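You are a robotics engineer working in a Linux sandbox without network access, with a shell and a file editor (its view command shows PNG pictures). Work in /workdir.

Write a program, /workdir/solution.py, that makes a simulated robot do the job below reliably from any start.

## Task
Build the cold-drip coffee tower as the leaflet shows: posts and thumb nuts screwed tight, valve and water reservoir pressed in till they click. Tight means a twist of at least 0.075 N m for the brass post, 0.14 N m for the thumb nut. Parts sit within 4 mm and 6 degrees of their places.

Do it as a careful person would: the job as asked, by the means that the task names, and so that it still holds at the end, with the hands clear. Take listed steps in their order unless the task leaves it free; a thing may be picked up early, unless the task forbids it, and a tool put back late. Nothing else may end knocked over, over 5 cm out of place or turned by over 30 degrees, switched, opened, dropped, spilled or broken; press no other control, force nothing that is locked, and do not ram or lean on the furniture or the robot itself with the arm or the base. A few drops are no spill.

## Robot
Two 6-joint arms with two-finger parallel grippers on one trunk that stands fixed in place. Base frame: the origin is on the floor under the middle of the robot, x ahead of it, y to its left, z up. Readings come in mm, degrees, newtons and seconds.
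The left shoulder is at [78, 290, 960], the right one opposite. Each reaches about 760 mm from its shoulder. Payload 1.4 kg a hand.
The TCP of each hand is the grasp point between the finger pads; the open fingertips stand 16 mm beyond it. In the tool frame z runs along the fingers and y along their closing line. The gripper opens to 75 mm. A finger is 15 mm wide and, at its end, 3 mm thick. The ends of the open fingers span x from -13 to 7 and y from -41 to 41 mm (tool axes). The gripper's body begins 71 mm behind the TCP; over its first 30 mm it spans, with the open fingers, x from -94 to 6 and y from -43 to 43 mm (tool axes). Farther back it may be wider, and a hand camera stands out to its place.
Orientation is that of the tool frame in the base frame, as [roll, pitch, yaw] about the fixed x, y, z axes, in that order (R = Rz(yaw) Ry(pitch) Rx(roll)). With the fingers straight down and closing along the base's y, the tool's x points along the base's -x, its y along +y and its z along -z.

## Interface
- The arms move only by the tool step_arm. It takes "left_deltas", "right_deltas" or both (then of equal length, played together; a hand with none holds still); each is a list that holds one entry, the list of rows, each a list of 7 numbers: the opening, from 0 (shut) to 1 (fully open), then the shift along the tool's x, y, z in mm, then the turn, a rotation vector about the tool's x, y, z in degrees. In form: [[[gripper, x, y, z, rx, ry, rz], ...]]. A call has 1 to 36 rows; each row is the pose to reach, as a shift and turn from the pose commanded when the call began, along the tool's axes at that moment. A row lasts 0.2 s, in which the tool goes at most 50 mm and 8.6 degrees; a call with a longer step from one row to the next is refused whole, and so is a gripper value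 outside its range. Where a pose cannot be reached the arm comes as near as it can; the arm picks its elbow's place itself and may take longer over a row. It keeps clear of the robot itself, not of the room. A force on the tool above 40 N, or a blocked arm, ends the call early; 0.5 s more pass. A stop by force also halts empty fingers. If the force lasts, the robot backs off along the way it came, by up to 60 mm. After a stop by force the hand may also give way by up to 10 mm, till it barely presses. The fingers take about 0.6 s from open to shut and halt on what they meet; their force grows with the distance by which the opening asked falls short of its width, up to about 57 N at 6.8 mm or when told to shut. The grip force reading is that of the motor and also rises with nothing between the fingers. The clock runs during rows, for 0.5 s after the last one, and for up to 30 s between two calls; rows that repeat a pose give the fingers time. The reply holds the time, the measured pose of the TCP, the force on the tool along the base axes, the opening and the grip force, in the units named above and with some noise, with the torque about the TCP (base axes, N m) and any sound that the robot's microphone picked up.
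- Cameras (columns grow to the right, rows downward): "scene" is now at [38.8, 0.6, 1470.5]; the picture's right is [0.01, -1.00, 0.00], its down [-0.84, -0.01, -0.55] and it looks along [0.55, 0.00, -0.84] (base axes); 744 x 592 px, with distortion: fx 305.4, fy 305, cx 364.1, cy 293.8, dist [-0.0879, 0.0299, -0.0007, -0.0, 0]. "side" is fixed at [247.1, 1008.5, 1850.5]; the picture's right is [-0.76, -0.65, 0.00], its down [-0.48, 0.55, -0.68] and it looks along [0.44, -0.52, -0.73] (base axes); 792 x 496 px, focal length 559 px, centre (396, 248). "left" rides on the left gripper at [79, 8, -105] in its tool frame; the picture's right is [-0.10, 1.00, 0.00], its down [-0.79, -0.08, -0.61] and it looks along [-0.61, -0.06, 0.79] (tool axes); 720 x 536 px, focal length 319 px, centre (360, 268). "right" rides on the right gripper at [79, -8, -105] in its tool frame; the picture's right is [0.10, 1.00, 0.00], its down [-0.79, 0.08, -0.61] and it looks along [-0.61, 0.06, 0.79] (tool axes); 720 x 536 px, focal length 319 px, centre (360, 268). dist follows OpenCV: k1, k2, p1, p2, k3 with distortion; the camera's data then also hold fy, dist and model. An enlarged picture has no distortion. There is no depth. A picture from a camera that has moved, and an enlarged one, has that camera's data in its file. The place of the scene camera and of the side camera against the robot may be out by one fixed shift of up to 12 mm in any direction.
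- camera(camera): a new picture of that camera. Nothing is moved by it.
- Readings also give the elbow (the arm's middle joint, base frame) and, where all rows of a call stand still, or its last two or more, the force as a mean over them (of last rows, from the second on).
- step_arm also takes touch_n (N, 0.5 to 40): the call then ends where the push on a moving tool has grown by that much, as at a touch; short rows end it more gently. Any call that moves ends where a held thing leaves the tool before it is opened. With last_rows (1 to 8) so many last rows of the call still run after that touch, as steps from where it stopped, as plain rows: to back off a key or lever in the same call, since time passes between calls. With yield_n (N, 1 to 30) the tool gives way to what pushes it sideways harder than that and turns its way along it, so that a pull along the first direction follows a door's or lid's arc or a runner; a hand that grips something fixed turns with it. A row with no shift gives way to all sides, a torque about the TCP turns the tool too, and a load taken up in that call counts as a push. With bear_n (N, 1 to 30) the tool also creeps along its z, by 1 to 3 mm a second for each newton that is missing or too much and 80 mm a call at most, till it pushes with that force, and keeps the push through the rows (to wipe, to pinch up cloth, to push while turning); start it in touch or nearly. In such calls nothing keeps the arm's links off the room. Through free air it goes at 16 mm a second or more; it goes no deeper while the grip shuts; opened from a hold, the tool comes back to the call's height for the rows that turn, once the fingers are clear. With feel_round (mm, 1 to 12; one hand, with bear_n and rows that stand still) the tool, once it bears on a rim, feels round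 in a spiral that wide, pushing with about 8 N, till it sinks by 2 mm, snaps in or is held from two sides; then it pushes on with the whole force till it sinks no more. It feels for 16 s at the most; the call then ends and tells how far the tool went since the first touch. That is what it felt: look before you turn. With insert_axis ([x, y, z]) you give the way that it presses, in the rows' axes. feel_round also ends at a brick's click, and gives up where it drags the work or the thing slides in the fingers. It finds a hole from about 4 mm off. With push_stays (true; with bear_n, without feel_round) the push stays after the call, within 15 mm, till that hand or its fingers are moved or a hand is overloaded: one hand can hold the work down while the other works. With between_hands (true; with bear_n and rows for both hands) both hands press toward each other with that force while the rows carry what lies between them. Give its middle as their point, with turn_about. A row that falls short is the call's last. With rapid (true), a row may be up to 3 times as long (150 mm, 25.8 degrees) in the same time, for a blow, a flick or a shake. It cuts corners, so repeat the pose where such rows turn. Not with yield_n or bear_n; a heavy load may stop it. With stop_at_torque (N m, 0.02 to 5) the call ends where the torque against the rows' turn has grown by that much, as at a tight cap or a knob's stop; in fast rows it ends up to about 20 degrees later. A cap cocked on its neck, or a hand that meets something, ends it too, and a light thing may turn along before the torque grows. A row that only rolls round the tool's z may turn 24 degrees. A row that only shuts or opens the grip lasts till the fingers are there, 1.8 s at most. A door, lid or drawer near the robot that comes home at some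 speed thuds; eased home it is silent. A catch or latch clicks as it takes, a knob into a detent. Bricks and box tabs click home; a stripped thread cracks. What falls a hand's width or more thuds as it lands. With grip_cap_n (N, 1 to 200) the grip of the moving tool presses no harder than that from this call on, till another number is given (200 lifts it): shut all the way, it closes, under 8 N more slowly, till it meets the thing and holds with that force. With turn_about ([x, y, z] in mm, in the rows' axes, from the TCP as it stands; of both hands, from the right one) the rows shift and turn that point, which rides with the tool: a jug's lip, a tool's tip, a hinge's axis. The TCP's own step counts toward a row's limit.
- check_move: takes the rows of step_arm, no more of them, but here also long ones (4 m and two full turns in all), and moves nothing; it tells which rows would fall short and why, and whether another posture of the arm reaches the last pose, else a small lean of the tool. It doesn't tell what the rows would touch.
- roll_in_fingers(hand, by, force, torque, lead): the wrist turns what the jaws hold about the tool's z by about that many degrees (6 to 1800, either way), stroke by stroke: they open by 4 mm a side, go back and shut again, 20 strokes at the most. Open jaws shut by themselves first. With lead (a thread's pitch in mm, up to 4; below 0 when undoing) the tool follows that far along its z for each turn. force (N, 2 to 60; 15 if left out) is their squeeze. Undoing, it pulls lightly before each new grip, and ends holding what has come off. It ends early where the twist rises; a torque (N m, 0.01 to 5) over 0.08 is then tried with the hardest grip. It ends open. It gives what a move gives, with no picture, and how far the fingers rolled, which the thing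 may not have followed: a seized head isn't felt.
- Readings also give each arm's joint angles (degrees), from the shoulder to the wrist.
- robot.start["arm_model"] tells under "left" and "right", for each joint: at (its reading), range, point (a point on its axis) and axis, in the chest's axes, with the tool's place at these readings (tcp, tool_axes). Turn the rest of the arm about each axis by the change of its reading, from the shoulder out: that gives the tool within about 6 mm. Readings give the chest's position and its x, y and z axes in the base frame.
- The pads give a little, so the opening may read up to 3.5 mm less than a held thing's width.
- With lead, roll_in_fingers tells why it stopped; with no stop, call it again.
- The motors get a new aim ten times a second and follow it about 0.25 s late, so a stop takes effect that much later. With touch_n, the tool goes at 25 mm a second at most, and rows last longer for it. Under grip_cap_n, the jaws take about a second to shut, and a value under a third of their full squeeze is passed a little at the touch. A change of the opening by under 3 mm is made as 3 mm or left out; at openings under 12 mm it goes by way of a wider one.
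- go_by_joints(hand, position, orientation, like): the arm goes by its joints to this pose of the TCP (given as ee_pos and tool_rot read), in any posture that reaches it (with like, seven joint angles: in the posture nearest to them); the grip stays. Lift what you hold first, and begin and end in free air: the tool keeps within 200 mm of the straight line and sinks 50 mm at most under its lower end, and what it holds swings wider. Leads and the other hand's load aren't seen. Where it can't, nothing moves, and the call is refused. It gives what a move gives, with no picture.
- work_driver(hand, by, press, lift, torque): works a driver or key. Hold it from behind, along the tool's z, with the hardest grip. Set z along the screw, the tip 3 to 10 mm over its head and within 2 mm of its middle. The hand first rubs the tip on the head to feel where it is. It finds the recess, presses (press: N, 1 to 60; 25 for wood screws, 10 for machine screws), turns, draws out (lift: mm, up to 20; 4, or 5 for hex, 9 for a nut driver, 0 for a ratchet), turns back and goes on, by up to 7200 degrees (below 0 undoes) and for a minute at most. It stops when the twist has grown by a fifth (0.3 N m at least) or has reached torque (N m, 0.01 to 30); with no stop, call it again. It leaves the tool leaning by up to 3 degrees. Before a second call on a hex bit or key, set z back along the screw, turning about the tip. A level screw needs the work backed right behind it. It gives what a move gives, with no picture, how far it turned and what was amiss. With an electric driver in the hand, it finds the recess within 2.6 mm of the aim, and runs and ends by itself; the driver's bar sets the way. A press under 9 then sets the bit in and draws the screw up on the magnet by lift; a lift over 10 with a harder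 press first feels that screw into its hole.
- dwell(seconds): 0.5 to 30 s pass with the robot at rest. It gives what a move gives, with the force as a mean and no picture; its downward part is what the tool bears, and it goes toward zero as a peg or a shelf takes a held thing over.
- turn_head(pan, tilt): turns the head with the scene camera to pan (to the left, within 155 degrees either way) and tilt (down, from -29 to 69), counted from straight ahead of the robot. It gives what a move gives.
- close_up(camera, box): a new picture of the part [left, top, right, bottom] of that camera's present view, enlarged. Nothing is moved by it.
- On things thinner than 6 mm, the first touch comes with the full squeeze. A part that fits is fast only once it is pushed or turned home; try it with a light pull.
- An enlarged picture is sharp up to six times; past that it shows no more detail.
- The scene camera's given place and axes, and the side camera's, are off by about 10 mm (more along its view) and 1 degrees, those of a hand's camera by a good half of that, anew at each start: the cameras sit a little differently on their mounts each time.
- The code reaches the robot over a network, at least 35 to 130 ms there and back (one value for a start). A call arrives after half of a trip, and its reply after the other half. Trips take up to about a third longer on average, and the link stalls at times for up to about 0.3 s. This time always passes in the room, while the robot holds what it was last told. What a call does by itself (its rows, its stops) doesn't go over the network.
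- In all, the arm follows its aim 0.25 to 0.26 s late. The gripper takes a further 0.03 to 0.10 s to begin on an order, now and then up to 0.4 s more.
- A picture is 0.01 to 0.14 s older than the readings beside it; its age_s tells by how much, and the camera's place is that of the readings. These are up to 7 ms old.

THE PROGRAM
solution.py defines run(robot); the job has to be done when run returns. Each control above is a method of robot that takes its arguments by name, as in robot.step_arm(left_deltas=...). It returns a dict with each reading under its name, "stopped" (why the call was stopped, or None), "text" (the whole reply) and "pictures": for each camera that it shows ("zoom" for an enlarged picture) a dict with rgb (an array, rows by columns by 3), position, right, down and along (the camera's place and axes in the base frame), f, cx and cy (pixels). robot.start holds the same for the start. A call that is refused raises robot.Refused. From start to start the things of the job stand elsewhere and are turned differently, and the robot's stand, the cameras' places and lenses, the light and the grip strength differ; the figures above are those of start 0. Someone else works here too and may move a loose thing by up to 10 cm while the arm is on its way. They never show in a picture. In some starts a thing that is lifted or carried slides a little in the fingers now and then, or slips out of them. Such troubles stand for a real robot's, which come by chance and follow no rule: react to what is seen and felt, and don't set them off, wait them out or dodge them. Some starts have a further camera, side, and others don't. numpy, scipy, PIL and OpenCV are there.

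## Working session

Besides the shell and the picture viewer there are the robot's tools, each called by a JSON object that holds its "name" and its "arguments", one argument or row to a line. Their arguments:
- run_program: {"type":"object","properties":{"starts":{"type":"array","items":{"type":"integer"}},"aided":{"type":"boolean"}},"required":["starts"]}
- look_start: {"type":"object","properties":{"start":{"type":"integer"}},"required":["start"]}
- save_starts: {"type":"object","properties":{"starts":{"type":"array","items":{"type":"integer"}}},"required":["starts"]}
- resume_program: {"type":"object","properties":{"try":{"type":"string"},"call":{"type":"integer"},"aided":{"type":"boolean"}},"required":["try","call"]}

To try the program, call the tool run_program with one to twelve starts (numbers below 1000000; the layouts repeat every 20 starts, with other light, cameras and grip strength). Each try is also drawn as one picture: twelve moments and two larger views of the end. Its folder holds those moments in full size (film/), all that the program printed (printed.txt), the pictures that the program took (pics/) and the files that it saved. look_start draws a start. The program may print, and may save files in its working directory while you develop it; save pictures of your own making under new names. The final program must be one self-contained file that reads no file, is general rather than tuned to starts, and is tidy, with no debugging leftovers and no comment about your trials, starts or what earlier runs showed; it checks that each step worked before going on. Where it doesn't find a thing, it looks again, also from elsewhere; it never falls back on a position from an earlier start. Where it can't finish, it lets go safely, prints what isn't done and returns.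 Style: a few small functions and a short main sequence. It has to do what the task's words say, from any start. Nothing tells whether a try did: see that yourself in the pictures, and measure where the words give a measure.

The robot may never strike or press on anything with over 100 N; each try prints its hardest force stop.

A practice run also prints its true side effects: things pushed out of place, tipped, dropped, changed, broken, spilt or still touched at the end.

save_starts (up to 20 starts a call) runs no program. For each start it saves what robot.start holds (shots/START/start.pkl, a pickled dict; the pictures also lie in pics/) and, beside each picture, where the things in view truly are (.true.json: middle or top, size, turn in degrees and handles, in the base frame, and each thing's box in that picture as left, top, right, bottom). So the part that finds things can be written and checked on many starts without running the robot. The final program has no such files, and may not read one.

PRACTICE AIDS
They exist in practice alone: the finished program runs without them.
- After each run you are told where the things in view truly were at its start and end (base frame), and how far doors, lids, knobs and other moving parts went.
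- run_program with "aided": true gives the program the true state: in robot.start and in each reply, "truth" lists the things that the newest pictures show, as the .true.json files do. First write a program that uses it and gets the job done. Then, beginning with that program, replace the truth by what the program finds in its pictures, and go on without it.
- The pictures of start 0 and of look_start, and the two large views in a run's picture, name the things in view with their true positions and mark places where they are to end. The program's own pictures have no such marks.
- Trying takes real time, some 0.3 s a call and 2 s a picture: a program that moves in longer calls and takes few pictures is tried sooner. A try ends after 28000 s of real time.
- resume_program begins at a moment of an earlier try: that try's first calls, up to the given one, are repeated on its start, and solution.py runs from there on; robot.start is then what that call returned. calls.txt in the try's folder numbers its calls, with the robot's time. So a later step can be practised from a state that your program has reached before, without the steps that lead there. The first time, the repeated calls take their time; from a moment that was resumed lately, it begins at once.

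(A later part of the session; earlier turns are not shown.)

```bash
cd /workdir/dev/src; cat 10_geometry.py 20_solids.py 25_parts.py
```

```text
"""Builds the cold-drip coffee tower. Lengths are in mm, angles in degrees, forces in N.

Every part is a known solid whose edges are fitted to the pictures. The same fit tells where
the hands truly are, so each grasp and each insertion is lined up by sight and checked by sight.
"""
import collections
import contextlib
import functools
import itertools

import cv2
import numpy as np
from scipy.optimize import least_squares
from scipy.spatial import ConvexHull
from scipy.spatial.transform import Rotation

TABLE = 740.0
UP = np.array([0.0, 0.0, 1.0])
DICE = np.random.default_rng(0)


class Trouble(Exception):
    """A step did not work out."""


class NoWay(Trouble):
    """No free path was found."""


# ---------------------------------------------------------------- geometry

def unit(v):
    v = np.asarray(v, float)
    return v / np.maximum(np.linalg.norm(v, axis=-1, keepdims=True), 1e-12)


def length(v):
    return np.linalg.norm(v, axis=-1)


def turn(vector):
    """Rotation matrix of a rotation vector."""
    return cv2.Rodrigues(np.radians(np.asarray(vector, float)))[0]


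def turn_vector(R):
    return Rotation.from_matrix(R[..., :3, :3]).as_rotvec(degrees=True)


def rot(axis, angle):
    return turn(np.eye(3)["xyz".index(axis)] * angle)


def pose(R=np.eye(3), p=(0, 0, 0)):
    T = np.eye(4)
    T[:3, :3], T[:3, 3] = R, p
    return T


def shift(*p):
    return pose(p=np.ravel(p))


def inv(T):
    return pose(T[:3, :3].T, -T[:3, :3].T @ T[:3, 3])


def apply(T, points):
    return np.asarray(points, float) @ T[:3, :3].T + T[:3, 3]


def about(point, R):
    """The rotation R about a point."""
    return pose(R, point - R @ point)


def blend(A, B, share):
    R = turn(share * turn_vector(B[:3, :3] @ A[:3, :3].T)) @ A[:3, :3]
    return pose(R, A[:3, 3] + share * (B[:3, 3] - A[:3, 3]))


def angle_between(a, b):
    return np.degrees(np.arccos(np.clip(unit(a) @ unit(b), -1, 1)))


def swing(a, b):
    """The smallest rotation that takes direction a to direction b."""
    return turn(unit(np.cross(a, b)) * angle_between(a, b))


def bearing(v):
    return np.degrees(np.arctan2(v[1], v[0]))


def wrap(angle, period=360):
    return (angle + period / 2) % period - period / 2


# ---------------------------------------------------------------- arm kinematics

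JOINT_LOW = np.array([-148, -88, 2, -88, 2, -118.0])
JOINT_HIGH = np.array([173, 118, 175, 88, 178, 118.0])
JOINT_LEVERS = np.array([10, 10, 8, 5, 4, 2.5])  # about the most mm that the hand moves for a degree
UPPER_ARM, FOREARM, WRIST_LINK = 264.0, np.array([245.0, 0, 60.0]), 74.0
WRIST_IN_TOOL = np.array([-44.0, 0, -166.3])
FLANGE = pose(rot("y", 90)) @ shift(-WRIST_IN_TOOL)
CAMERA_IN_TOOL = np.array([79.5, 0, -104.8])


def arm_root(side):
    return np.array([60.0, 300.0 * side, 960.0])


def link_frames(side, q):
    """Frames of the six links and of the tool; side is 1 for left, -1 for right."""
    steps = [("z", -side * q[0], arm_root(side)), ("y", q[1], (20, 0, 0)),
             ("y", q[2] - 90, (0, 0, UPPER_ARM)), ("y", q[3], FOREARM),
             ("z", side * (q[4] - 90), (WRIST_LINK, 0, 0)), ("x", -side * q[5], (0, 0, 0))]
    links = [pose(rot(axis, angle), offset) for axis, angle, offset in steps] + [FLANGE]
    return list(itertools.accumulate(links, np.matmul))


def forward(side, q):
    return link_frames(side, q)[-1]


def joint_axes(side, frames):
    signed = zip(frames, (2, 1, 1, 1, 2, 0), (-side, 1, 1, 1, side, -side))
    return np.array([sign * F[:3, k] for F, k, sign in signed])


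def jacobian(side, q, point=None):
    """Shift of a point on the tool (mm) and its turn (radians), per radian of each joint."""
    frames = link_frames(side, q)
    axes = joint_axes(side, frames)
    point = frames[-1][:3, 3] if point is None else point
    return np.vstack([np.cross(axes, point - np.array(frames)[:6, :3, 3]).T, axes.T])


def inverse(side, T):
    """Joint angles for a tool pose, or None when it is out of reach."""
    wrist = apply(T, WRIST_IN_TOOL) - arm_root(side)
    L = rot("z", -bearing(wrist)) @ T[:3, :3] @ FLANGE[:3, :3].T
    pitch, yaw = np.arctan2(-L[2, 0], L[0, 0]), np.arcsin(np.clip(L[1, 0], -1, 1))
    r = length(wrist[:2]) - 20 - WRIST_LINK * np.cos(pitch)
    z = wrist[2] + WRIST_LINK * np.sin(pitch)
    a, b, d = UPPER_ARM, length(FOREARM), np.hypot(r, z)
    if not a - b < d < a + b:
        return None
    shoulder = np.arctan2(r, z) - np.arccos((a * a + d * d - b * b) / (2 * a * d))
    elbow = np.arccos((d * d - a * a - b * b) / (2 * a * b)) + np.arctan2(FOREARM[2], FOREARM[0])
    q = [0, shoulder, elbow, pitch - shoulder - elbow, side * yaw, side * np.arctan2(L[1, 2], L[1, 1])]
    return np.degrees(q) + [-side * bearing(wrist), 0, 0, 90, 90, 0]


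def joint_margin(q):
    """How far a posture is from the joint limits and from the stretched arm."""
    return -99.0 if q is None else min((q - JOINT_LOW).min(), (JOINT_HIGH - q).min(), (q[2] - 22) / 2)


def densely(postures, step):
    """The postures, with more between them about every step mm."""
    legs = [np.linspace(a, b, int(length((b - a) * JOINT_LEVERS) / step) + 2)[1:] for a, b in zip(postures, postures[1:])]
    return np.vstack([postures[0]] + legs)


def tool_pose(p, heading, dip, roll=0):
    """The tool at p, pointing toward a heading and dip degrees below the horizontal."""
    return pose(rot("z", heading) @ rot("y", 90 + dip) @ rot("z", roll), p)


# ---------------------------------------------------------------- solids

class Solid:
    """A flat figure (an outline, then its holes) swept into space, with a signed distance map."""

    def __init__(self, loops, at):
        self.loops, self.at = [np.array(loop, float) for loop in loops], at
        low, high = self.loops[0].min(0), self.loops[0].max(0)
        self.cell = max(0.2, (high - low).max() / 600)
        self.corner = low - 12
        mask = np.zeros(np.ceil((high + 12 - self.corner) / self.cell).astype(int)[::-1], np.uint8)
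        for k, loop in enumerate(self.loops):
            cv2.fillPoly(mask, [np.round((loop - self.corner) / self.cell).astype(np.int32)], int(k == 0))
        outside, inside = (cv2.distanceTransform(m, cv2.DIST_L2, 5) for m in (1 - mask, mask))
        self.field = (outside - np.maximum(inside - 1, 0)) * self.cell

    def flat_distance(self, a, b):
        u, v = (a - self.corner[0]) / self.cell, (b - self.corner[1]) / self.cell
        cu, cv = np.clip(u, 0, self.field.shape[1] - 1), np.clip(v, 0, self.field.shape[0] - 1)
        near = self.field[(cv + 0.5).astype(int), (cu + 0.5).astype(int)]
        return near + np.hypot(u - cu, v - cv) * self.cell


def along(a, b, step):
    """Evenly spread points between a and b, with the line's direction at each."""
    n = int(length(np.subtract(b, a)) / step + 0.6)
    points = a + np.outer((np.arange(n) + 0.5) / max(n, 1), np.subtract(b, a))
    return np.hstack([points, np.tile(unit(np.subtract(b, a)), (n, 1))])


def corners(loop):
    """Each vertex of a loop with the one after it, and whether the loop bends sharply there."""
    for before, here, after in zip(np.roll(loop, 1, 0), loop, np.roll(loop, -1, 0)):
        yield here, after, angle_between(here - before, after - here) > 32


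class Lathe(Solid):
    """A solid of revolution about z; the profile (radius, height) runs anticlockwise."""

    def __init__(self, profile, at=np.eye(4)):
        super().__init__([profile], at)
        (_, z0), (r, z1) = self.loops[0].min(0), self.loops[0].max(0)
        self.box = np.array([[-r, -r, z0], [r, r, z1]])

    def distance(self, P):
        return self.flat_distance(np.hypot(P[..., 0], P[..., 1]), P[..., 2])

    def edges(self, eye, step):
        """Rows of point and tangent on the rims, and on the outline as seen from the eye."""
        rows = []
        for (r, z), (r2, z2), sharp in corners(self.loops[0]):
            if sharp and r > 1:
                a = np.linspace(0, 2 * np.pi, max(10, int(6.3 * r / step)), endpoint=False)
                rows.append(np.c_[r * np.cos(a), r * np.sin(a), z + 0 * a, -np.sin(a), np.cos(a), 0 * a])
            if z2 != z and max(r, r2) > 1:
                cosine = (r + (r2 - r) / (z2 - z) * (eye[2] - z)) / max(length(eye[:2]), 1e-6)
                for sign in (-1, 1) if abs(cosine) < 1 else ():
                    a = np.arctan2(eye[1], eye[0]) + sign * np.arccos(cosine)
                    ray = np.array([np.cos(a), np.sin(a), 0])
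                    rows.append(along(r * ray + z * UP, r2 * ray + z2 * UP, step * 0.7))
        return np.vstack(rows)


class Slab(Solid):
    """A flat figure in x and y, extruded from z0 to z1."""

    def __init__(self, loops, z0, z1, at=np.eye(4)):
        super().__init__(loops, at)
        self.box = np.array([[*self.loops[0].min(0), z0], [*self.loops[0].max(0), z1]])

    def distance(self, P):
        a = self.flat_distance(P[..., 0], P[..., 1])
        b = np.maximum(self.box[0, 2] - P[..., 2], P[..., 2] - self.box[1, 2])
        return np.minimum(np.maximum(a, b), 0) + np.hypot(np.maximum(a, 0), np.maximum(b, 0))

    def edges(self, eye, step):
        rows, (z0, z1) = [], self.box[:, 2]
        for loop in self.loops:
            closed = np.vstack([loop, loop[:1]])
            run = np.r_[0, np.cumsum(length(np.diff(closed, axis=0)))]
            n = max(12, int(run[-1] / step))
            s = (np.arange(n) + 0.5) * run[-1] / n
            x, y = (np.interp(s, run, closed[:, k]) for k in (0, 1))
            tangent = unit(np.diff(closed, axis=0))[np.searchsorted(run, s) - 1]
            rows += [np.c_[x, y, z + 0 * s, tangent, 0 * s] for z in (z0, z1)]
            rows += [along(np.r_[p, z0], np.r_[p, z1], step) for p, _, sharp in corners(loop) if sharp]
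        return np.vstack(rows)


class Hull:
    """A convex solid that only hides things and takes up room."""

    def __init__(self, points):
        self.at, self.planes = np.eye(4), np.unique(ConvexHull(points).equations.round(5), axis=0)
        self.box = np.array([np.min(points, 0), np.max(points, 0)], float)

    def distance(self, P):
        return (P @ self.planes[:, :3].T + self.planes[:, 3]).max(-1)


class Balls:
    """A cluster of spheres, given as rows of centre and radius."""

    def __init__(self, rows):
        self.at, self.rows = np.eye(4), np.array(rows, float)
        centres, radii = self.rows[:, :3], self.rows[:, 3:]
        self.box = np.array([(centres - radii).min(0), (centres + radii).max(0)])

    def distance(self, P):
        return (length(P[..., None, :] - self.rows[:, :3]) - self.rows[:, 3]).min(-1)


class Wire:
    """A line of edges that takes up no room."""

    def __init__(self, points):
        self.at, self.points = np.eye(4), np.array(points, float)
        self.box = np.array([self.points.min(0), self.points.max(0)])

    def distance(self, P):
        return np.full(P.shape[:-1], np.inf)

    def edges(self, eye, step):
        return np.vstack([along(a, b, step / 2) for a, b in zip(self.points, self.points[1:])])


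@functools.cache
def skin(solid):
    """Rows of point and radius that cover a solid's surface, for measuring its distance from others."""
    if isinstance(solid, Balls):
        return solid.rows
    step = np.clip(np.ptp(solid.box, axis=0).prod() ** (1 / 3) / 3, 7, 20)
    axes = [np.linspace(low, high, int((high - low) / step) + 2) for low, high in solid.box.T]
    P = np.stack(np.meshgrid(*axes), -1).reshape(-1, 3)
    P = P[np.abs(solid.distance(P) - 0.25 * step) < 0.5 * step]
    for _ in range(4):
        normal = unit(np.stack([solid.distance(P + d) - solid.distance(P - d) for d in np.eye(3) / 2], -1))
        P = P - normal * solid.distance(P)[:, None]
    return np.c_[apply(solid.at, P), np.zeros(len(P))]


def cuboid(x0, x1, y0, y1, z0, z1):
    return list(itertools.product((x0, x1), (y0, y1), (z0, z1)))


def arc(x, y, r, a0=0, a1=352.5):
    a = np.radians(np.linspace(a0, a1, int(abs(a1 - a0) / 7.5) + 2))
    return np.c_[x + r * np.cos(a), y + r * np.sin(a)]


def rectangle(x0, x1, y0, y1):
    return [(x0, y0), (x1, y0), (x1, y1), (x0, y1)]


class Body:
    """A rigid thing made of solids. T is its pose in its parent, or in the room if it has none."""

    def __init__(self, name, solids=(), T=None, parent=None):
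        self.name, self.solids, self.T, self.parent = name, list(solids), T, parent

    @property
    def world(self):
        return self.T if self.parent is None else self.parent.world @ self.T

    @property
    def middle(self):
        solid = self.solids[0]
        return apply(self.world @ solid.at, solid.box.mean(0))

    def chain(self):
        return [self] + (self.parent.chain() if self.parent else [])

    def attach(self, parent):
        self.T, self.parent = self.world if parent is None else inv(parent.world) @ self.world, parent

    def skin(self, margin=0):
        rows = np.vstack([skin(solid) for solid in self.solids])
        return np.c_[apply(self.world, rows[:, :3]), rows[:, 3] + margin]

    def distance(self, points, limit=130):
        """Distance of each point from the body, as far as the limit."""
        found, world = np.full(len(points), float(limit)), self.world
        for solid in self.solids:
            P = apply(inv(world @ solid.at), points)
            near = ((P > solid.box[0] - limit) & (P < solid.box[1] + limit)).all(1)
            if near.any():
                found[near] = np.minimum(found[near], solid.distance(P[near]))
        return found

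    def edges(self, eye, step):
        rows = []
        for solid in self.solids:
            T = self.world @ solid.at
            local = solid.edges(apply(inv(T), eye), step)
            rows.append(np.hstack([apply(T, local[:, :3]), local[:, 3:] @ T[:3, :3].T]))
        return np.vstack(rows)

    def hides(self, points, eye, margin):
        """Which of the points lie behind this body, grown by a margin, as seen from the eye."""
        hidden = np.zeros(len(points), bool)
        for solid in self.solids:
            back = inv(self.world @ solid.at)
            P = apply(back, points)
            ray = apply(back, eye) - P
            D = unit(ray) + 1e-9
            ends = (solid.box[:, None] + np.array([-1, 1])[:, None, None] * max(margin, 0) - P) / D
            t0, t1 = np.maximum(ends.min(0).max(1), 0), np.minimum(ends.max(0).min(1), length(ray) - 45)
            hit = np.flatnonzero((t1 > t0) & ~hidden)
            if len(hit):
                t = t0[hit, None] + (t1 - t0)[hit, None] * np.linspace(0.02, 0.99, 40) ** 1.3
                hidden[hit] = solid.distance(P[hit, None] + t[..., None] * D[hit, None]).min(1) < margin
        return hidden


# ---------------------------------------------------------------- the parts

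POST_SPAN = 75.0
BASE_TOP, BLOCK_TOP = 20.0, 24.0


def shelf(half_width, disc, hole, eye):
    a, r = np.degrees(np.arcsin(half_width / disc)), 9
    half = np.vstack([arc(90 - r, r - half_width, r, -90, 0), arc(90 - r, half_width - r, r, 0, 90),
                      arc(0, 0, disc, a, 180 - a)])
    holes = [arc(0, 0, hole), arc(POST_SPAN, 0, eye), arc(-POST_SPAN, 0, eye)]
    return [Slab([np.vstack([half, -half])] + holes, 0, 12)]


STUD = [(0, 0), (2.9, 0), (2.9, 10), (2.1, 11), (0, 11)]
SHAPES = {
    "base": [Slab([rectangle(-94.8, 94.8, -49.7, 49.7)], 6, BASE_TOP - 0.3),
             Lathe(rectangle(33.2, 37.7, 0, 5.8), shift(0, 0, BASE_TOP)),
             Lathe(STUD, shift(POST_SPAN, 0, BASE_TOP)), Lathe(STUD, shift(-POST_SPAN, 0, BASE_TOP)),
             Slab([rectangle(-93, 93, -48, 48)], 0, 9)],
    "block": [Slab([rectangle(-110, 110, -65, 65), arc(-70, 25, 8.5), arc(-75, -40, 7.1)], 0, BLOCK_TOP)],
    "wide shelf": shelf(15, 36, 18.2, 6.2),
    "narrow shelf": shelf(15, 28, 7.2, 3.7),
    "post": [Lathe([(0, 0), (7.9, 0), (7.9, 88), (5.5, 88), (5.5, 204), (2.9, 204), (2.9, 223), (2.1, 224), (0, 224)])],
    "flask": [Lathe([(0, 0), (29.5, 0), (32, 4), (32, 36), (18.7, 59), (19.5, 59), (19.5, 66), (18.7, 66), (22, 75),
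                     (19.5, 75), (16.5, 66), (0, 40)])],
    "chamber": [Lathe([(0, 0), (16, 0), (17.5, 1.5), (17.5, 15), (26, 15), (26, 66), (23, 66), (23, 19), (0, 19)])],
    "filter": [Lathe([(0, 0), (21.5, 0), (21.5, 4), (2.8, 4), (2.8, 24), (5.5, 24), (5.5, 38), (0, 38)])],
    "spreader": [Lathe([(0, 0), (21.6, 0), (21.6, 7), (27, 7), (27, 19), (23.4, 19), (23.4, 9), (0, 9)])],
    "nut": [Lathe([(0, 0), (10.9, 0), (10.9, 17.6), (7.2, 23.1), (0, 23.1)])],
    "valve": [Lathe([(0, 0), (2, 0), (6.5, 8), (6.5, 22), (16, 22), (16, 48), (9.5, 48), (8.2, 46), (8.2, 30), (0, 30)])],
    "reservoir": [Lathe([(0, 0), (7.7, 0), (7.7, 17), (16.6, 17), (29, 33), (29, 85), (26, 85), (26, 35), (0, 22)])],
    "cover": [Lathe([(0, 0), (25, 0), (25, 7), (30, 7), (30, 12), (8, 12), (8, 27), (6, 29), (0, 29)])],
}
WEIGHTS = {"post": 1.0, "flask": 0.8, "reservoir": 0.6}

# The furniture, measured from the front left corner of the table top: x into the table, y to the left.
TABLE_TOP = [(0, 0), (0, -546), (594, -1145), (1100, -640), (1100, 0)]
FURNITURE = {
    "table": [Hull([(x, y, z) for x, y in TABLE_TOP for z in (0, -25)])],
    "counter": [Hull(cuboid(27, 1200, -3, 600, -300, 180)), Hull(cuboid(400, 900, 55, 550, 180, 420)),
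                Hull(cuboid(55, 115, 150, 285, 180, 355))],
    "leaflet": [Hull([(x + dx, y, z) for x, y in ((386, -7), (401, -430)) for dx, z in ((0, 0), (139, 265), (200, 0))])],
    "stand": [Hull([(x + dx, y, z) for x, y in ((392, -459), (398, -880)) for dx, z in ((0, 0), (50, 265), (190, 0))])],
}


# ---------------------------------------------------------------- the robot's shape

def finger(side):
    """One finger, with its inner face at y = 0. A section is its z, least and greatest x, and thickness."""
    sections = [(15.5, -7.5, 6.8, 3), (-15, -30, 7, 8), (-37, -47, 7, 18), (-50, -93, 7, 24), (-78, -93, 7, 26)]
    return [Hull([p for z, x0, x1, thick in pair for p in cuboid(x0, x1, 0, side * thick, z, z)])
            for pair in zip(sections, sections[1:])]


FINGER_OUTLINE = np.array([(-45.3, 0.7, -40.1), (-33.5, 1.1, -19.4), (-16.7, 0, -0.1), (-4, 0, 14), (5.9, 0.2, 14.7),
                           (6.7, 2.7, 14.6), (6.8, 7.5, -12.7), (7.1, 16.5, -34.8), (7.4, 23, -51.2)])
FINGERS, FINGERTIP = [finger(1), finger(-1)], np.array([6.0, 0, 15])
PALM = [Hull(cuboid(-94, 6, -43, 43, -101, -71)),
        Balls([(x, 0, -118, 13) for x in (0, 20, 40, 60)] + [(87, y, -116, 19) for y in (-7, 7)] + [(-92, 0, -96, 22)])]
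LINKS = [[Balls([(0, 0, -45, 50), (20, 0, 0, 52)])],
         [Balls([(0, 0, z, 44) for z in range(44, 264, 44)])],
         [Balls([(0, 0, 0, 52)] + [(x, 0, 60, 40) for x in range(45, 245, 40)])],
         [Balls([(0, 0, 0, 47), (40, 0, 60, 40), (74, 0, 50, 36), (74, 0, 72, 42)])],
         [Balls([(x, 0, 0, 37) for x in (-15, 15, 45)])]]
TRUNK = [Hull(cuboid(-90, 165, -400, 400, 840, 895)), Hull(cuboid(-100, -20, -40, 40, 890, 1500)),
         Hull(cuboid(-100, 70, -70, 70, 1400, 1520))]
```

```bash
cd /workdir/dev/src; cat 30_vision.py 40_arm.py
```

```text
# ---------------------------------------------------------------- fitting edges to pictures

Match = collections.namedtuple("Match", "points share")


def given_pose(picture):
    R = np.array([picture["right"], picture["down"], picture["along"]], float).T
    return pose(Rotation.from_matrix(R).as_matrix(), picture["position"])


def lookup(image, u, v):
    return cv2.remap(image, np.float32(u), np.float32(v), cv2.INTER_LINEAR, borderMode=cv2.BORDER_REPLICATE)


class View:
    """A picture without distortion, and the camera (a Body) that took it."""

    def __init__(self, picture, camera):
        self.camera, self.f = camera, picture["f"]
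        self.centre = np.array([picture["cx"], picture["cy"]]) - 0.5
        self.rgb = np.ascontiguousarray(picture["rgb"], np.uint8)
        self.size = np.array(self.rgb.shape[1::-1])
        lab = cv2.cvtColor(np.float32(self.rgb) / 255, cv2.COLOR_RGB2Lab)
        self.lab = cv2.GaussianBlur(lab, (0, 0), 0.8)
        self.grain = max(np.median(length(np.gradient(self.lab[::4], axis=1))), 0.25)
        self.levels = {}

    def project(self, points):
        P = apply(inv(self.camera.world), points)
        return self.centre + self.f * P[..., :2] / np.maximum(P[..., 2:], 1.0)

    def scale(self, point):
        """Pixels per mm at a point."""
        return self.f / np.maximum(apply(inv(self.camera.world), point)[..., 2], 20.0)

    def shows(self, points, border=5):
        pixels = self.project(points)
        return ((pixels > border) & (pixels < self.size - border - 1)).all(-1)

    def directions(self, level):
        """Edge direction at each pixel of the reduced picture, as a doubled angle of length 0 to 1."""
        if level not in self.levels:
            lab = cv2.resize(self.lab, None, fx=1 / level, fy=1 / level, interpolation=cv2.INTER_AREA)
            gy, gx = np.gradient(cv2.GaussianBlur(lab, (0, 0), 0.6), axis=(0, 1))
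            total = (gx * gx + gy * gy).sum(2) + (1.2 + 1.5 * self.grain) ** 2
            self.levels[level] = np.dstack([(gx * gx - gy * gy).sum(2) / total, (2 * gx * gy).sum(2) / total])
        return self.levels[level]


class Outline:
    """The edges of a body that a view should show, and where the picture has edges near them."""

    def __init__(self, view, body, others):
        self.view, self.body = view, body
        eye = view.camera.world[:3, 3]
        extent = length(np.ptp(body.solids[0].box, axis=0))
        rows = body.edges(eye, max(3.5 / view.scale(body.middle), 1.0 + extent / 110))
        rows = rows[view.shows(rows[:, :3])]
        rows = rows[~body.hides(rows[:, :3], eye, -0.25)]
        for other in others:
            if other is not body and len(rows):
                rows = rows[~other.hides(rows[:, :3], eye, 0.4 if other.name in SHAPES else 1.5)]
        self.local = apply(inv(body.world), rows[:, :3])
        self.pixels = view.project(rows[:, :3])
        self.scale = view.scale(rows[:, :3])
        tangent = unit(view.project(rows[:, :3] + 0.1 * rows[:, 3:]) - self.pixels)
        self.normal = tangent[:, ::-1] * [1, -1]

    def __len__(self):
        return len(self.local)

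    def votes(self, reach):
        """How well the edges match for each shift of up to reach pixels, and the grid's step."""
        level = int(np.clip(reach / 12, 1, 4))
        field, n = self.view.directions(level), int(reach / level) + 1
        at = np.round((self.pixels + 0.5) / level - 0.5).astype(int)
        low, high = at.min(0), at.max(0)
        template = np.zeros((*(high - low + 1)[::-1], 2), np.float32)
        nx, ny = self.normal.T
        np.add.at(template, tuple((at - low).T[::-1]), np.c_[nx * nx - ny * ny, 2 * nx * ny] / len(at))
        padded = cv2.copyMakeBorder(field, n, n + 1, n, n + 1, cv2.BORDER_CONSTANT)
        window = padded[low[1]:high[1] + 2 * n + 1, low[0]:high[0] + 2 * n + 1]
        return cv2.matchTemplate(window, template, cv2.TM_CCORR), level

    def match_whole(self, reach):
        """Aims every edge at the best common shift."""
        score, level = self.votes(max(reach * np.median(self.scale), 4))
        n = len(score) // 2
        offsets = np.stack(np.meshgrid(*[np.arange(-n, n + 1)] * 2), -1)
        best = np.unravel_index(np.argmax(score * (1 - 0.2 * (length(offsets) / n) ** 2)), score.shape)
        self.offsets = (self.normal @ (offsets[best] * level))[:, None]
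        self.strength = np.full_like(self.offsets, np.clip(score[best] * 2 - 0.3, 0.01, 1) * min(1, 60 / len(self)))

    def match_each(self, reach):
        """Finds the three strongest picture edges across each edge point."""
        n = int(np.clip(reach * np.median(self.scale), 3, 24)) + 2
        across, strip = np.arange(-n, n + 1), 0
        for slide in (-2, -1, 0, 1, 2):
            at = self.pixels + slide * self.normal[:, ::-1] * [1, -1]
            strip += lookup(self.view.lab, *(at[:, k, None] + self.normal[:, k, None] * across for k in (0, 1))) / 5
        slope = length(np.gradient(strip, axis=1))
        left, mid, right = slope[:, :-2], slope[:, 1:-1], slope[:, 2:]
        peak = np.where((mid >= left) & (mid > right), mid, 0)
        place = across[1:-1] + 0.5 * (right - left) / np.maximum(2 * mid - left - right, 1e-6)
        best = np.argsort(-peak, axis=1)[:, :3]
        peak = np.take_along_axis(peak, best, 1)
        self.offsets = np.clip(np.take_along_axis(place, best, 1), -n, n)
        self.strength = peak ** 3 / (peak ** 3 + (0.9 + 1.5 * self.view.grain) ** 3)

    def errors(self, slack):
        """World points, their distances (pixels) from the likeliest edges, and the trust in each."""
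        points = apply(self.body.world, self.local)
        moved = ((self.view.project(points) - self.pixels) * self.normal).sum(1)
        error = moved[:, None] - self.offsets
        trust = self.strength / (1 + (error / np.hypot(slack * self.scale, 0.7)[:, None]) ** 2) ** 2
        pick = np.arange(len(self)), trust.argmax(1)
        return points, error[pick], trust[pick]

    def gradient(self, points):
        """Change of each error for a shift of its world point."""
        C = self.view.camera.world
        P = apply(inv(C), points)
        depth = np.maximum(P[:, 2:], 1.0)
        inward = -(self.normal * P[:, :2]).sum(1, keepdims=True) / depth
        return np.hstack([self.normal, inward]) * self.view.f / depth @ C[:3, :3].T


class Unknown:
    """A body's pose as an unknown: it may shift (mm) and turn (degrees) by about spread, in its parent's axes."""

    def __init__(self, body, spread, pivot=None):
        self.body, self.start, self.spread = body, body.T.copy(), np.array(spread, float)
        self.pivot = body.T[:3, 3].copy() if pivot is None else np.array(pivot, float)
        self.value = np.zeros(6)

    def step(self, change):
        self.value += change
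        move = self.value * self.spread
        self.body.T = shift(move[:3]) @ about(self.pivot, turn(move[3:])) @ self.start

    def jacobian(self, outline, points, gradient):
        sign = (self.body in outline.body.chain()) - (self.body in outline.view.camera.chain())
        if not sign:
            return np.zeros((len(points), 6))
        F = self.body.parent.world if self.body.parent else np.eye(4)
        lever = points - apply(F, self.pivot + self.value[:3] * self.spread[:3])
        return sign * self.spread * np.hstack([gradient @ F[:3, :3], np.radians(np.cross(lever, gradient)) @ F[:3, :3]])


def solve(outlines, unknowns, slacks):
    """Robust Gauss-Newton steps, one for each slack (mm), that move the unknowns onto the matched edges."""
    for slack in slacks:
        H = np.eye(6 * len(unknowns))
        b = np.concatenate([u.value for u in unknowns])
        for outline in outlines:
            points, error, trust = outline.errors(slack)
            gradient = outline.gradient(points)
            J = np.hstack([u.jacobian(outline, points, gradient) for u in unknowns])
            weighted = J.T * trust / ((0.5 + 0.5 * slack) ** 2 * outline.scale ** 2 + 1.0)
            H += weighted @ J
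            b = b + weighted @ error
        for unknown, change in zip(unknowns, np.linalg.solve(H, -b).reshape(-1, 6)):
            unknown.step(change)


def fit(sightings, unknowns, others, reach):
    """Fits the unknown poses to pairs of view and body; tells how well each body's edges matched."""
    sightings = list(sightings)
    while True:
        outlines = [o for o in (Outline(view, body, others) for view, body in sightings) if len(o) >= 10]
        for outline in outlines:
            (outline.match_whole if reach > 2.5 else outline.match_each)(reach)
        solve(outlines, unknowns, np.geomspace(reach, reach / 4, 6))
        if reach <= 1.2:
            break
        reach = max(reach / 2.5, 2.5 if reach > 2.5 else 1.2)
    trust = {b: np.concatenate([[]] + [o.errors(0.9)[2] for o in outlines if o.body is b]) for _, b in sightings}
    return {b: Match(len(t), t.sum() / max(len(t), 1)) for b, t in trust.items()}


def agreement(matches):
    """The share of all expected edge points that were found; low if there were few."""
    return sum(m.points * m.share for m in matches.values()) / max(sum(m.points for m in matches.values()), 250)


# ---------------------------------------------------------------- an arm

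LINK_WEIGHTS = np.array([0, 12.8, 8.8, 4.4, 3.9, 6.9])
LINK_CENTRES = [(0, 0, 0), (0, 0, 132), (122, 0, 30), (74, 0, 0), (35, 0, 0), (90, 0, -5)]
STIFFNESS = np.array([1.4, 1.4, 1.4, 0.17, 0.17, 0.17])  # N m for each degree that a motor trails its command
FLEX = np.array([0.04, 0.048, 0.031, 0.23, 0.25, 0.23])  # degrees that a link bends beyond its motor, per N m
PLAY, DRAG = 0.12, np.array([0.5, 0.5, 0.5, 0.02, 0.02, 0.02])  # a link's play, and the torque that makes it trail
FRICTION, LOAD_FRICTION = np.array([0.25, 0.25, 0.2, 0.3, 0.3, 0.3]), np.array([0, 0.05, 0.05, 0.2, 0.2, 0])
ERROR_SPREAD = np.array([[10, 10, 1.5, 0.2, 0.2, 1],  # the arm's place against the scene camera's map
                         [0.4, 0.4, 0.4, 4, 3, 3],  # offsets of the joints
                         [0, 0.006, 0.006, 0.03, 0.04, 0],  # more flex
                         [12, 6, 4, 0.3, 0.7, 0.4]])  # skew
SKEW_LIMIT = 11.3


def moments(side, q, points, forces):
    """Torque (N m) of each force, at its point, about each joint."""
    frames = link_frames(side, q)
    levers = np.asarray(points)[:, None] - np.array(frames)[:6, :3, 3]
    return (np.cross(levers, np.asarray(forces)[:, None]) * joint_axes(side, frames)).sum(2) / 1000


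def own_weight(side, q):
    centres = [apply(F, centre) for F, centre in zip(link_frames(side, q), LINK_CENTRES)]
    return np.tril(moments(side, q, centres, np.outer(LINK_WEIGHTS, -UP))).sum(0)


def eased(path, steps):
    """Resamples a path, whose legs take these many rows at full speed, with a soft start and stop."""
    run = np.r_[0, np.cumsum(steps + 1e-6)]
    count = int(run[-1]) + 3
    speed = np.minimum(1, (np.minimum(np.arange(count), np.arange(count)[::-1]) + 0.5) / 2)
    return np.array([np.interp(np.cumsum(speed) / speed.sum() * run[-1], run, joint) for joint in np.transpose(path)]).T


class Arm:
    """An arm's shape, its true posture, and commands that make up for its soft and sticky joints."""

    def __init__(self, robot, name, side):
        self.robot, self.name, self.side = robot, name, side
        self.frame = Body("frame", T=np.eye(4))
        self.links = [Body("link", solids, parent=self.frame) for solids in LINKS]
        self.hand = Body("hand", PALM, parent=self.frame)
        self.fingers = [Body("finger", solids, parent=self.hand) for solids in FINGERS]
        self.errors, self.samples = np.zeros((4, 6)), []
        self.way, self.sag, self.drag = np.zeros(6), np.array([0, -0.2, -0.35, 0, 0, 0]), np.zeros(6)
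        self.opening, self.held, self.push = 75.0, None, 0.0
        self.command = self.read_joints(robot.start)
        self.camera = Body(name, T=inv(forward(side, self.command)) @ given_pose(robot.start["pictures"][name]), parent=self.hand)
        self.absorb(robot.start)

    @property
    def bodies(self):
        return self.links + [self.hand] + self.fingers

    @property
    def root(self):
        return pose(turn(self.errors[0, 3:]), self.errors[0, :3] + TABLE * UP) @ shift(-TABLE * UP)

    def read_joints(self, reply):
        """The joint angles, with their rounding refined by the tool's position."""
        q = np.delete(reply[self.name + "_joint angles"], 2)
        J = np.radians(jacobian(self.side, q)[:3])
        return q + J.T @ np.linalg.solve(J @ J.T + 20 * np.eye(3), reply[self.name + "_ee_pos"] - forward(self.side, q)[:3, 3])

    def load_torques(self, q, push):
        """The torques from the held part's weight, and from pushing down with it or with the fingertips."""
        point = FINGERTIP if self.held is None else apply(inv(self.hand.world), self.held.middle)
        weight = 0 if self.held is None else WEIGHTS.get(self.held.name, 0.3)
        return moments(self.side, q, [apply(forward(self.side, q), point)], [(push - weight) * UP])[0]

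    def skew(self, reading):
        """The part of the joints' error that acts like a shift and turn of the whole arm."""
        twist = np.r_[self.errors[3, :3], np.radians(self.errors[3, 3:])]
        change = np.degrees(np.linalg.solve(jacobian(self.side, reading, arm_root(self.side)), twist))
        return change * SKEW_LIMIT / max(length(change), SKEW_LIMIT)

    def give(self, torques, way):
        """The part of the joints' error that comes from offset, bending and play."""
        torques = torques - DRAG * way
        return self.errors[1] + (FLEX + self.errors[2]) * torques + PLAY * np.tanh(torques / 0.05)

    def true_posture(self, reading, torques, way):
        return reading + self.skew(reading) + self.give(torques, way)

    def reading_for(self, q, give, rounds=6):
        reading = q - give
        for _ in range(rounds):
            reading = q - give - self.skew(reading)
        return reading

    def lead(self, torques):
        """Degrees by which each joint's command has to be ahead of it, in the way that it moves."""
        return self.sag + self.way * (FRICTION + LOAD_FRICTION * np.abs(torques) + self.drag)

    def absorb(self, reply):
        self.reading, self.gap = self.read_joints(reply), reply[self.name + "_finger_gap"]
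        weight = own_weight(self.side, self.reading + self.errors[1])
        self.yielded = self.reading - self.command + self.lead(weight)
        self.torques = weight + STIFFNESS * (self.yielded - np.clip(self.yielded, -0.3, 0.3))
        self.posture = self.true_posture(self.reading, self.torques, self.way)
        self.show(self.posture, self.gap)

    def show(self, q, gap):
        """Puts the arm's bodies into a posture."""
        frames = link_frames(self.side, q)
        for body, T in zip(self.bodies, frames[:5] + [frames[6], shift(0, gap / 2, 0), shift(0, -gap / 2, 0)]):
            body.T = T

    def posture_for(self, T, margin=1.0):
        q = inverse(self.side, inv(self.frame.T) @ T)
        return q if self.margin(q) >= margin else None

    def margin(self, q):
        """The joint margin of a posture and, near the limits, of its reading too."""
        margin = joint_margin(q)
        return min(margin, joint_margin(self.reading_for(q, self.errors[1], 1))) if -2 < margin < 14 else margin

    def learn(self):
        """Refits the arm's errors to all poses in which the hand was seen, the present one included."""
        def misfit(scaled):
            self.errors = scaled.reshape(4, 6) * ERROR_SPREAD
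            root = self.root
            E = np.array([inv(seen) @ root @ forward(self.side, self.true_posture(*state)) for *state, seen in self.samples])
            off = forward(self.side, self.true_posture(q, own_weight(self.side, q), np.zeros(6))) - truest
            return np.r_[E[:, :3, 3].ravel() / 0.7, turn_vector(E).ravel() / 0.15, off[:3, 3] / 1.5, scaled]

        truest = tool_pose((420, 300 * self.side, 810), 0, 85)  # where the readings are nearest to the truth
        q = inverse(self.side, truest)
        self.samples.append((self.reading, self.torques, self.way.copy(), self.hand.world))
        start = (self.errors / np.maximum(ERROR_SPREAD, 1e-9)).ravel()
        misfit(least_squares(misfit, start, loss="soft_l1", f_scale=1.5, xtol=1e-3, ftol=1e-3).x)
        self.frame.T, self.posture = self.root, self.true_posture(self.reading, self.torques, self.way)
        self.show(self.posture, self.gap)

    def send(self, postures, push=0.0):
        """One row for each posture. A joint's command leads by its friction, in the way it moves, and by its load."""
        rows, origin, turning_point = [], inv(forward(self.side, self.command)), self.posture
        for q, self.push in zip(postures, np.linspace(self.push, push, len(postures) + 1)[1:]):
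            self.way = np.where(np.abs(q - turning_point) * JOINT_LEVERS > 0.8, np.sign(q - turning_point), self.way)
            turning_point = np.where((q - turning_point) * self.way > 0, q, turning_point)
            load = self.load_torques(q, self.push)
            torques = own_weight(self.side, q) + load
            self.command = self.reading_for(q, self.give(torques, self.way)) + self.lead(torques) - load / STIFFNESS
            step = origin @ forward(self.side, self.command)
            rows.append([*step[:3, 3], *turn_vector(step)])
        return self.step(rows)

    def step(self, rows, **options):
        rows = [[float(x) for x in (self.opening / 75, *row)] for row in rows]
        reply = self.robot.step_arm(**{self.name + "_deltas": [rows]}, rapid=True, **options)
        self.absorb(reply)
        if reply["stopped"]:
            self.relax()
            raise Trouble(f"the {self.name} arm was stopped: {reply['stopped']}")
        return reply

    def relax(self):
        """Commands the pose that the arm reads, so that it pushes nothing and the command is known again."""
        self.command, self.way, self.push = self.reading, np.zeros(6), 0.0
        T = forward(self.side, self.command)
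        angles = Rotation.from_matrix(T[:3, :3]).as_euler("xyz", degrees=True)
        with contextlib.suppress(self.robot.Refused):
            self.absorb(self.robot.go_by_joints(hand=self.name, position=T[:3, 3].tolist(), orientation=angles.tolist(),
                                                like=np.insert(self.command, 2, 0).tolist()))

    def follow(self, path, pace, free=False):
        """Moves through the postures at up to pace mm, and a fifth as many degrees, a row.

        A move in free air teaches the arm how far its joints trail.
        """
        path = np.array([self.posture, *path])
        poses = np.array([forward(self.side, q) for q in path])
        turns = length(turn_vector(poses[:-1, :3, :3].transpose(0, 2, 1) @ poses[1:, :3, :3]))
        steps = np.max([length(np.diff(poses[:, :3, 3], axis=0)), 5 * turns, 5 * np.abs(np.diff(path, axis=0)).max(1)], 0) / pace
        if len(path) > 2 and (steps.sum() > 32 or turns.sum() > 170):
            self.follow(path[1:len(path) // 2 + 1], pace)
            return self.follow(path[len(path) // 2 + 1:], pace, free)
        self.send([*eased(path, steps), path[-1]])
        miss = np.clip(path[-1] - self.posture, -0.6, 0.6)
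        telling = free & (((self.posture - path[0]) * self.way > 0.1) | (miss * self.way > 0))
        self.sag = np.clip(self.sag + 0.25 * miss * telling, -1.2, 1.2)
        self.drag = np.clip(self.drag + 0.25 * miss * telling * self.way, -0.5, 0.8)

    def glide(self, T, pace, free=False):
        """Moves the tool straight to a pose."""
        start = self.hand.world
        count = int(max(length(T[:3, 3] - start[:3, 3]) / 8, length(turn_vector(inv(start) @ T)) / 4)) + 1
        path = [self.posture_for(blend(start, T, (k + 1) / count), -1) for k in range(count)]
        if any(q is None for q in path):
            raise Trouble(f"the {self.name} arm cannot reach that far")
        self.follow(path, pace, free)

    def home_in(self, T, pace):
        """Glides to a pose in free air, and corrects what that missed."""
        for _ in range(3):
            self.glide(T, pace, free=True)
            if length((T - self.hand.world)[:3, 3]) < 1.6:
                return

    def grip(self, force):
        self.opening = 0.0
        self.step([np.zeros(6)], grip_cap_n=force)

    def spread(self, opening):
        self.opening = min(opening, 75.0)
        self.step([np.zeros(6)])
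```

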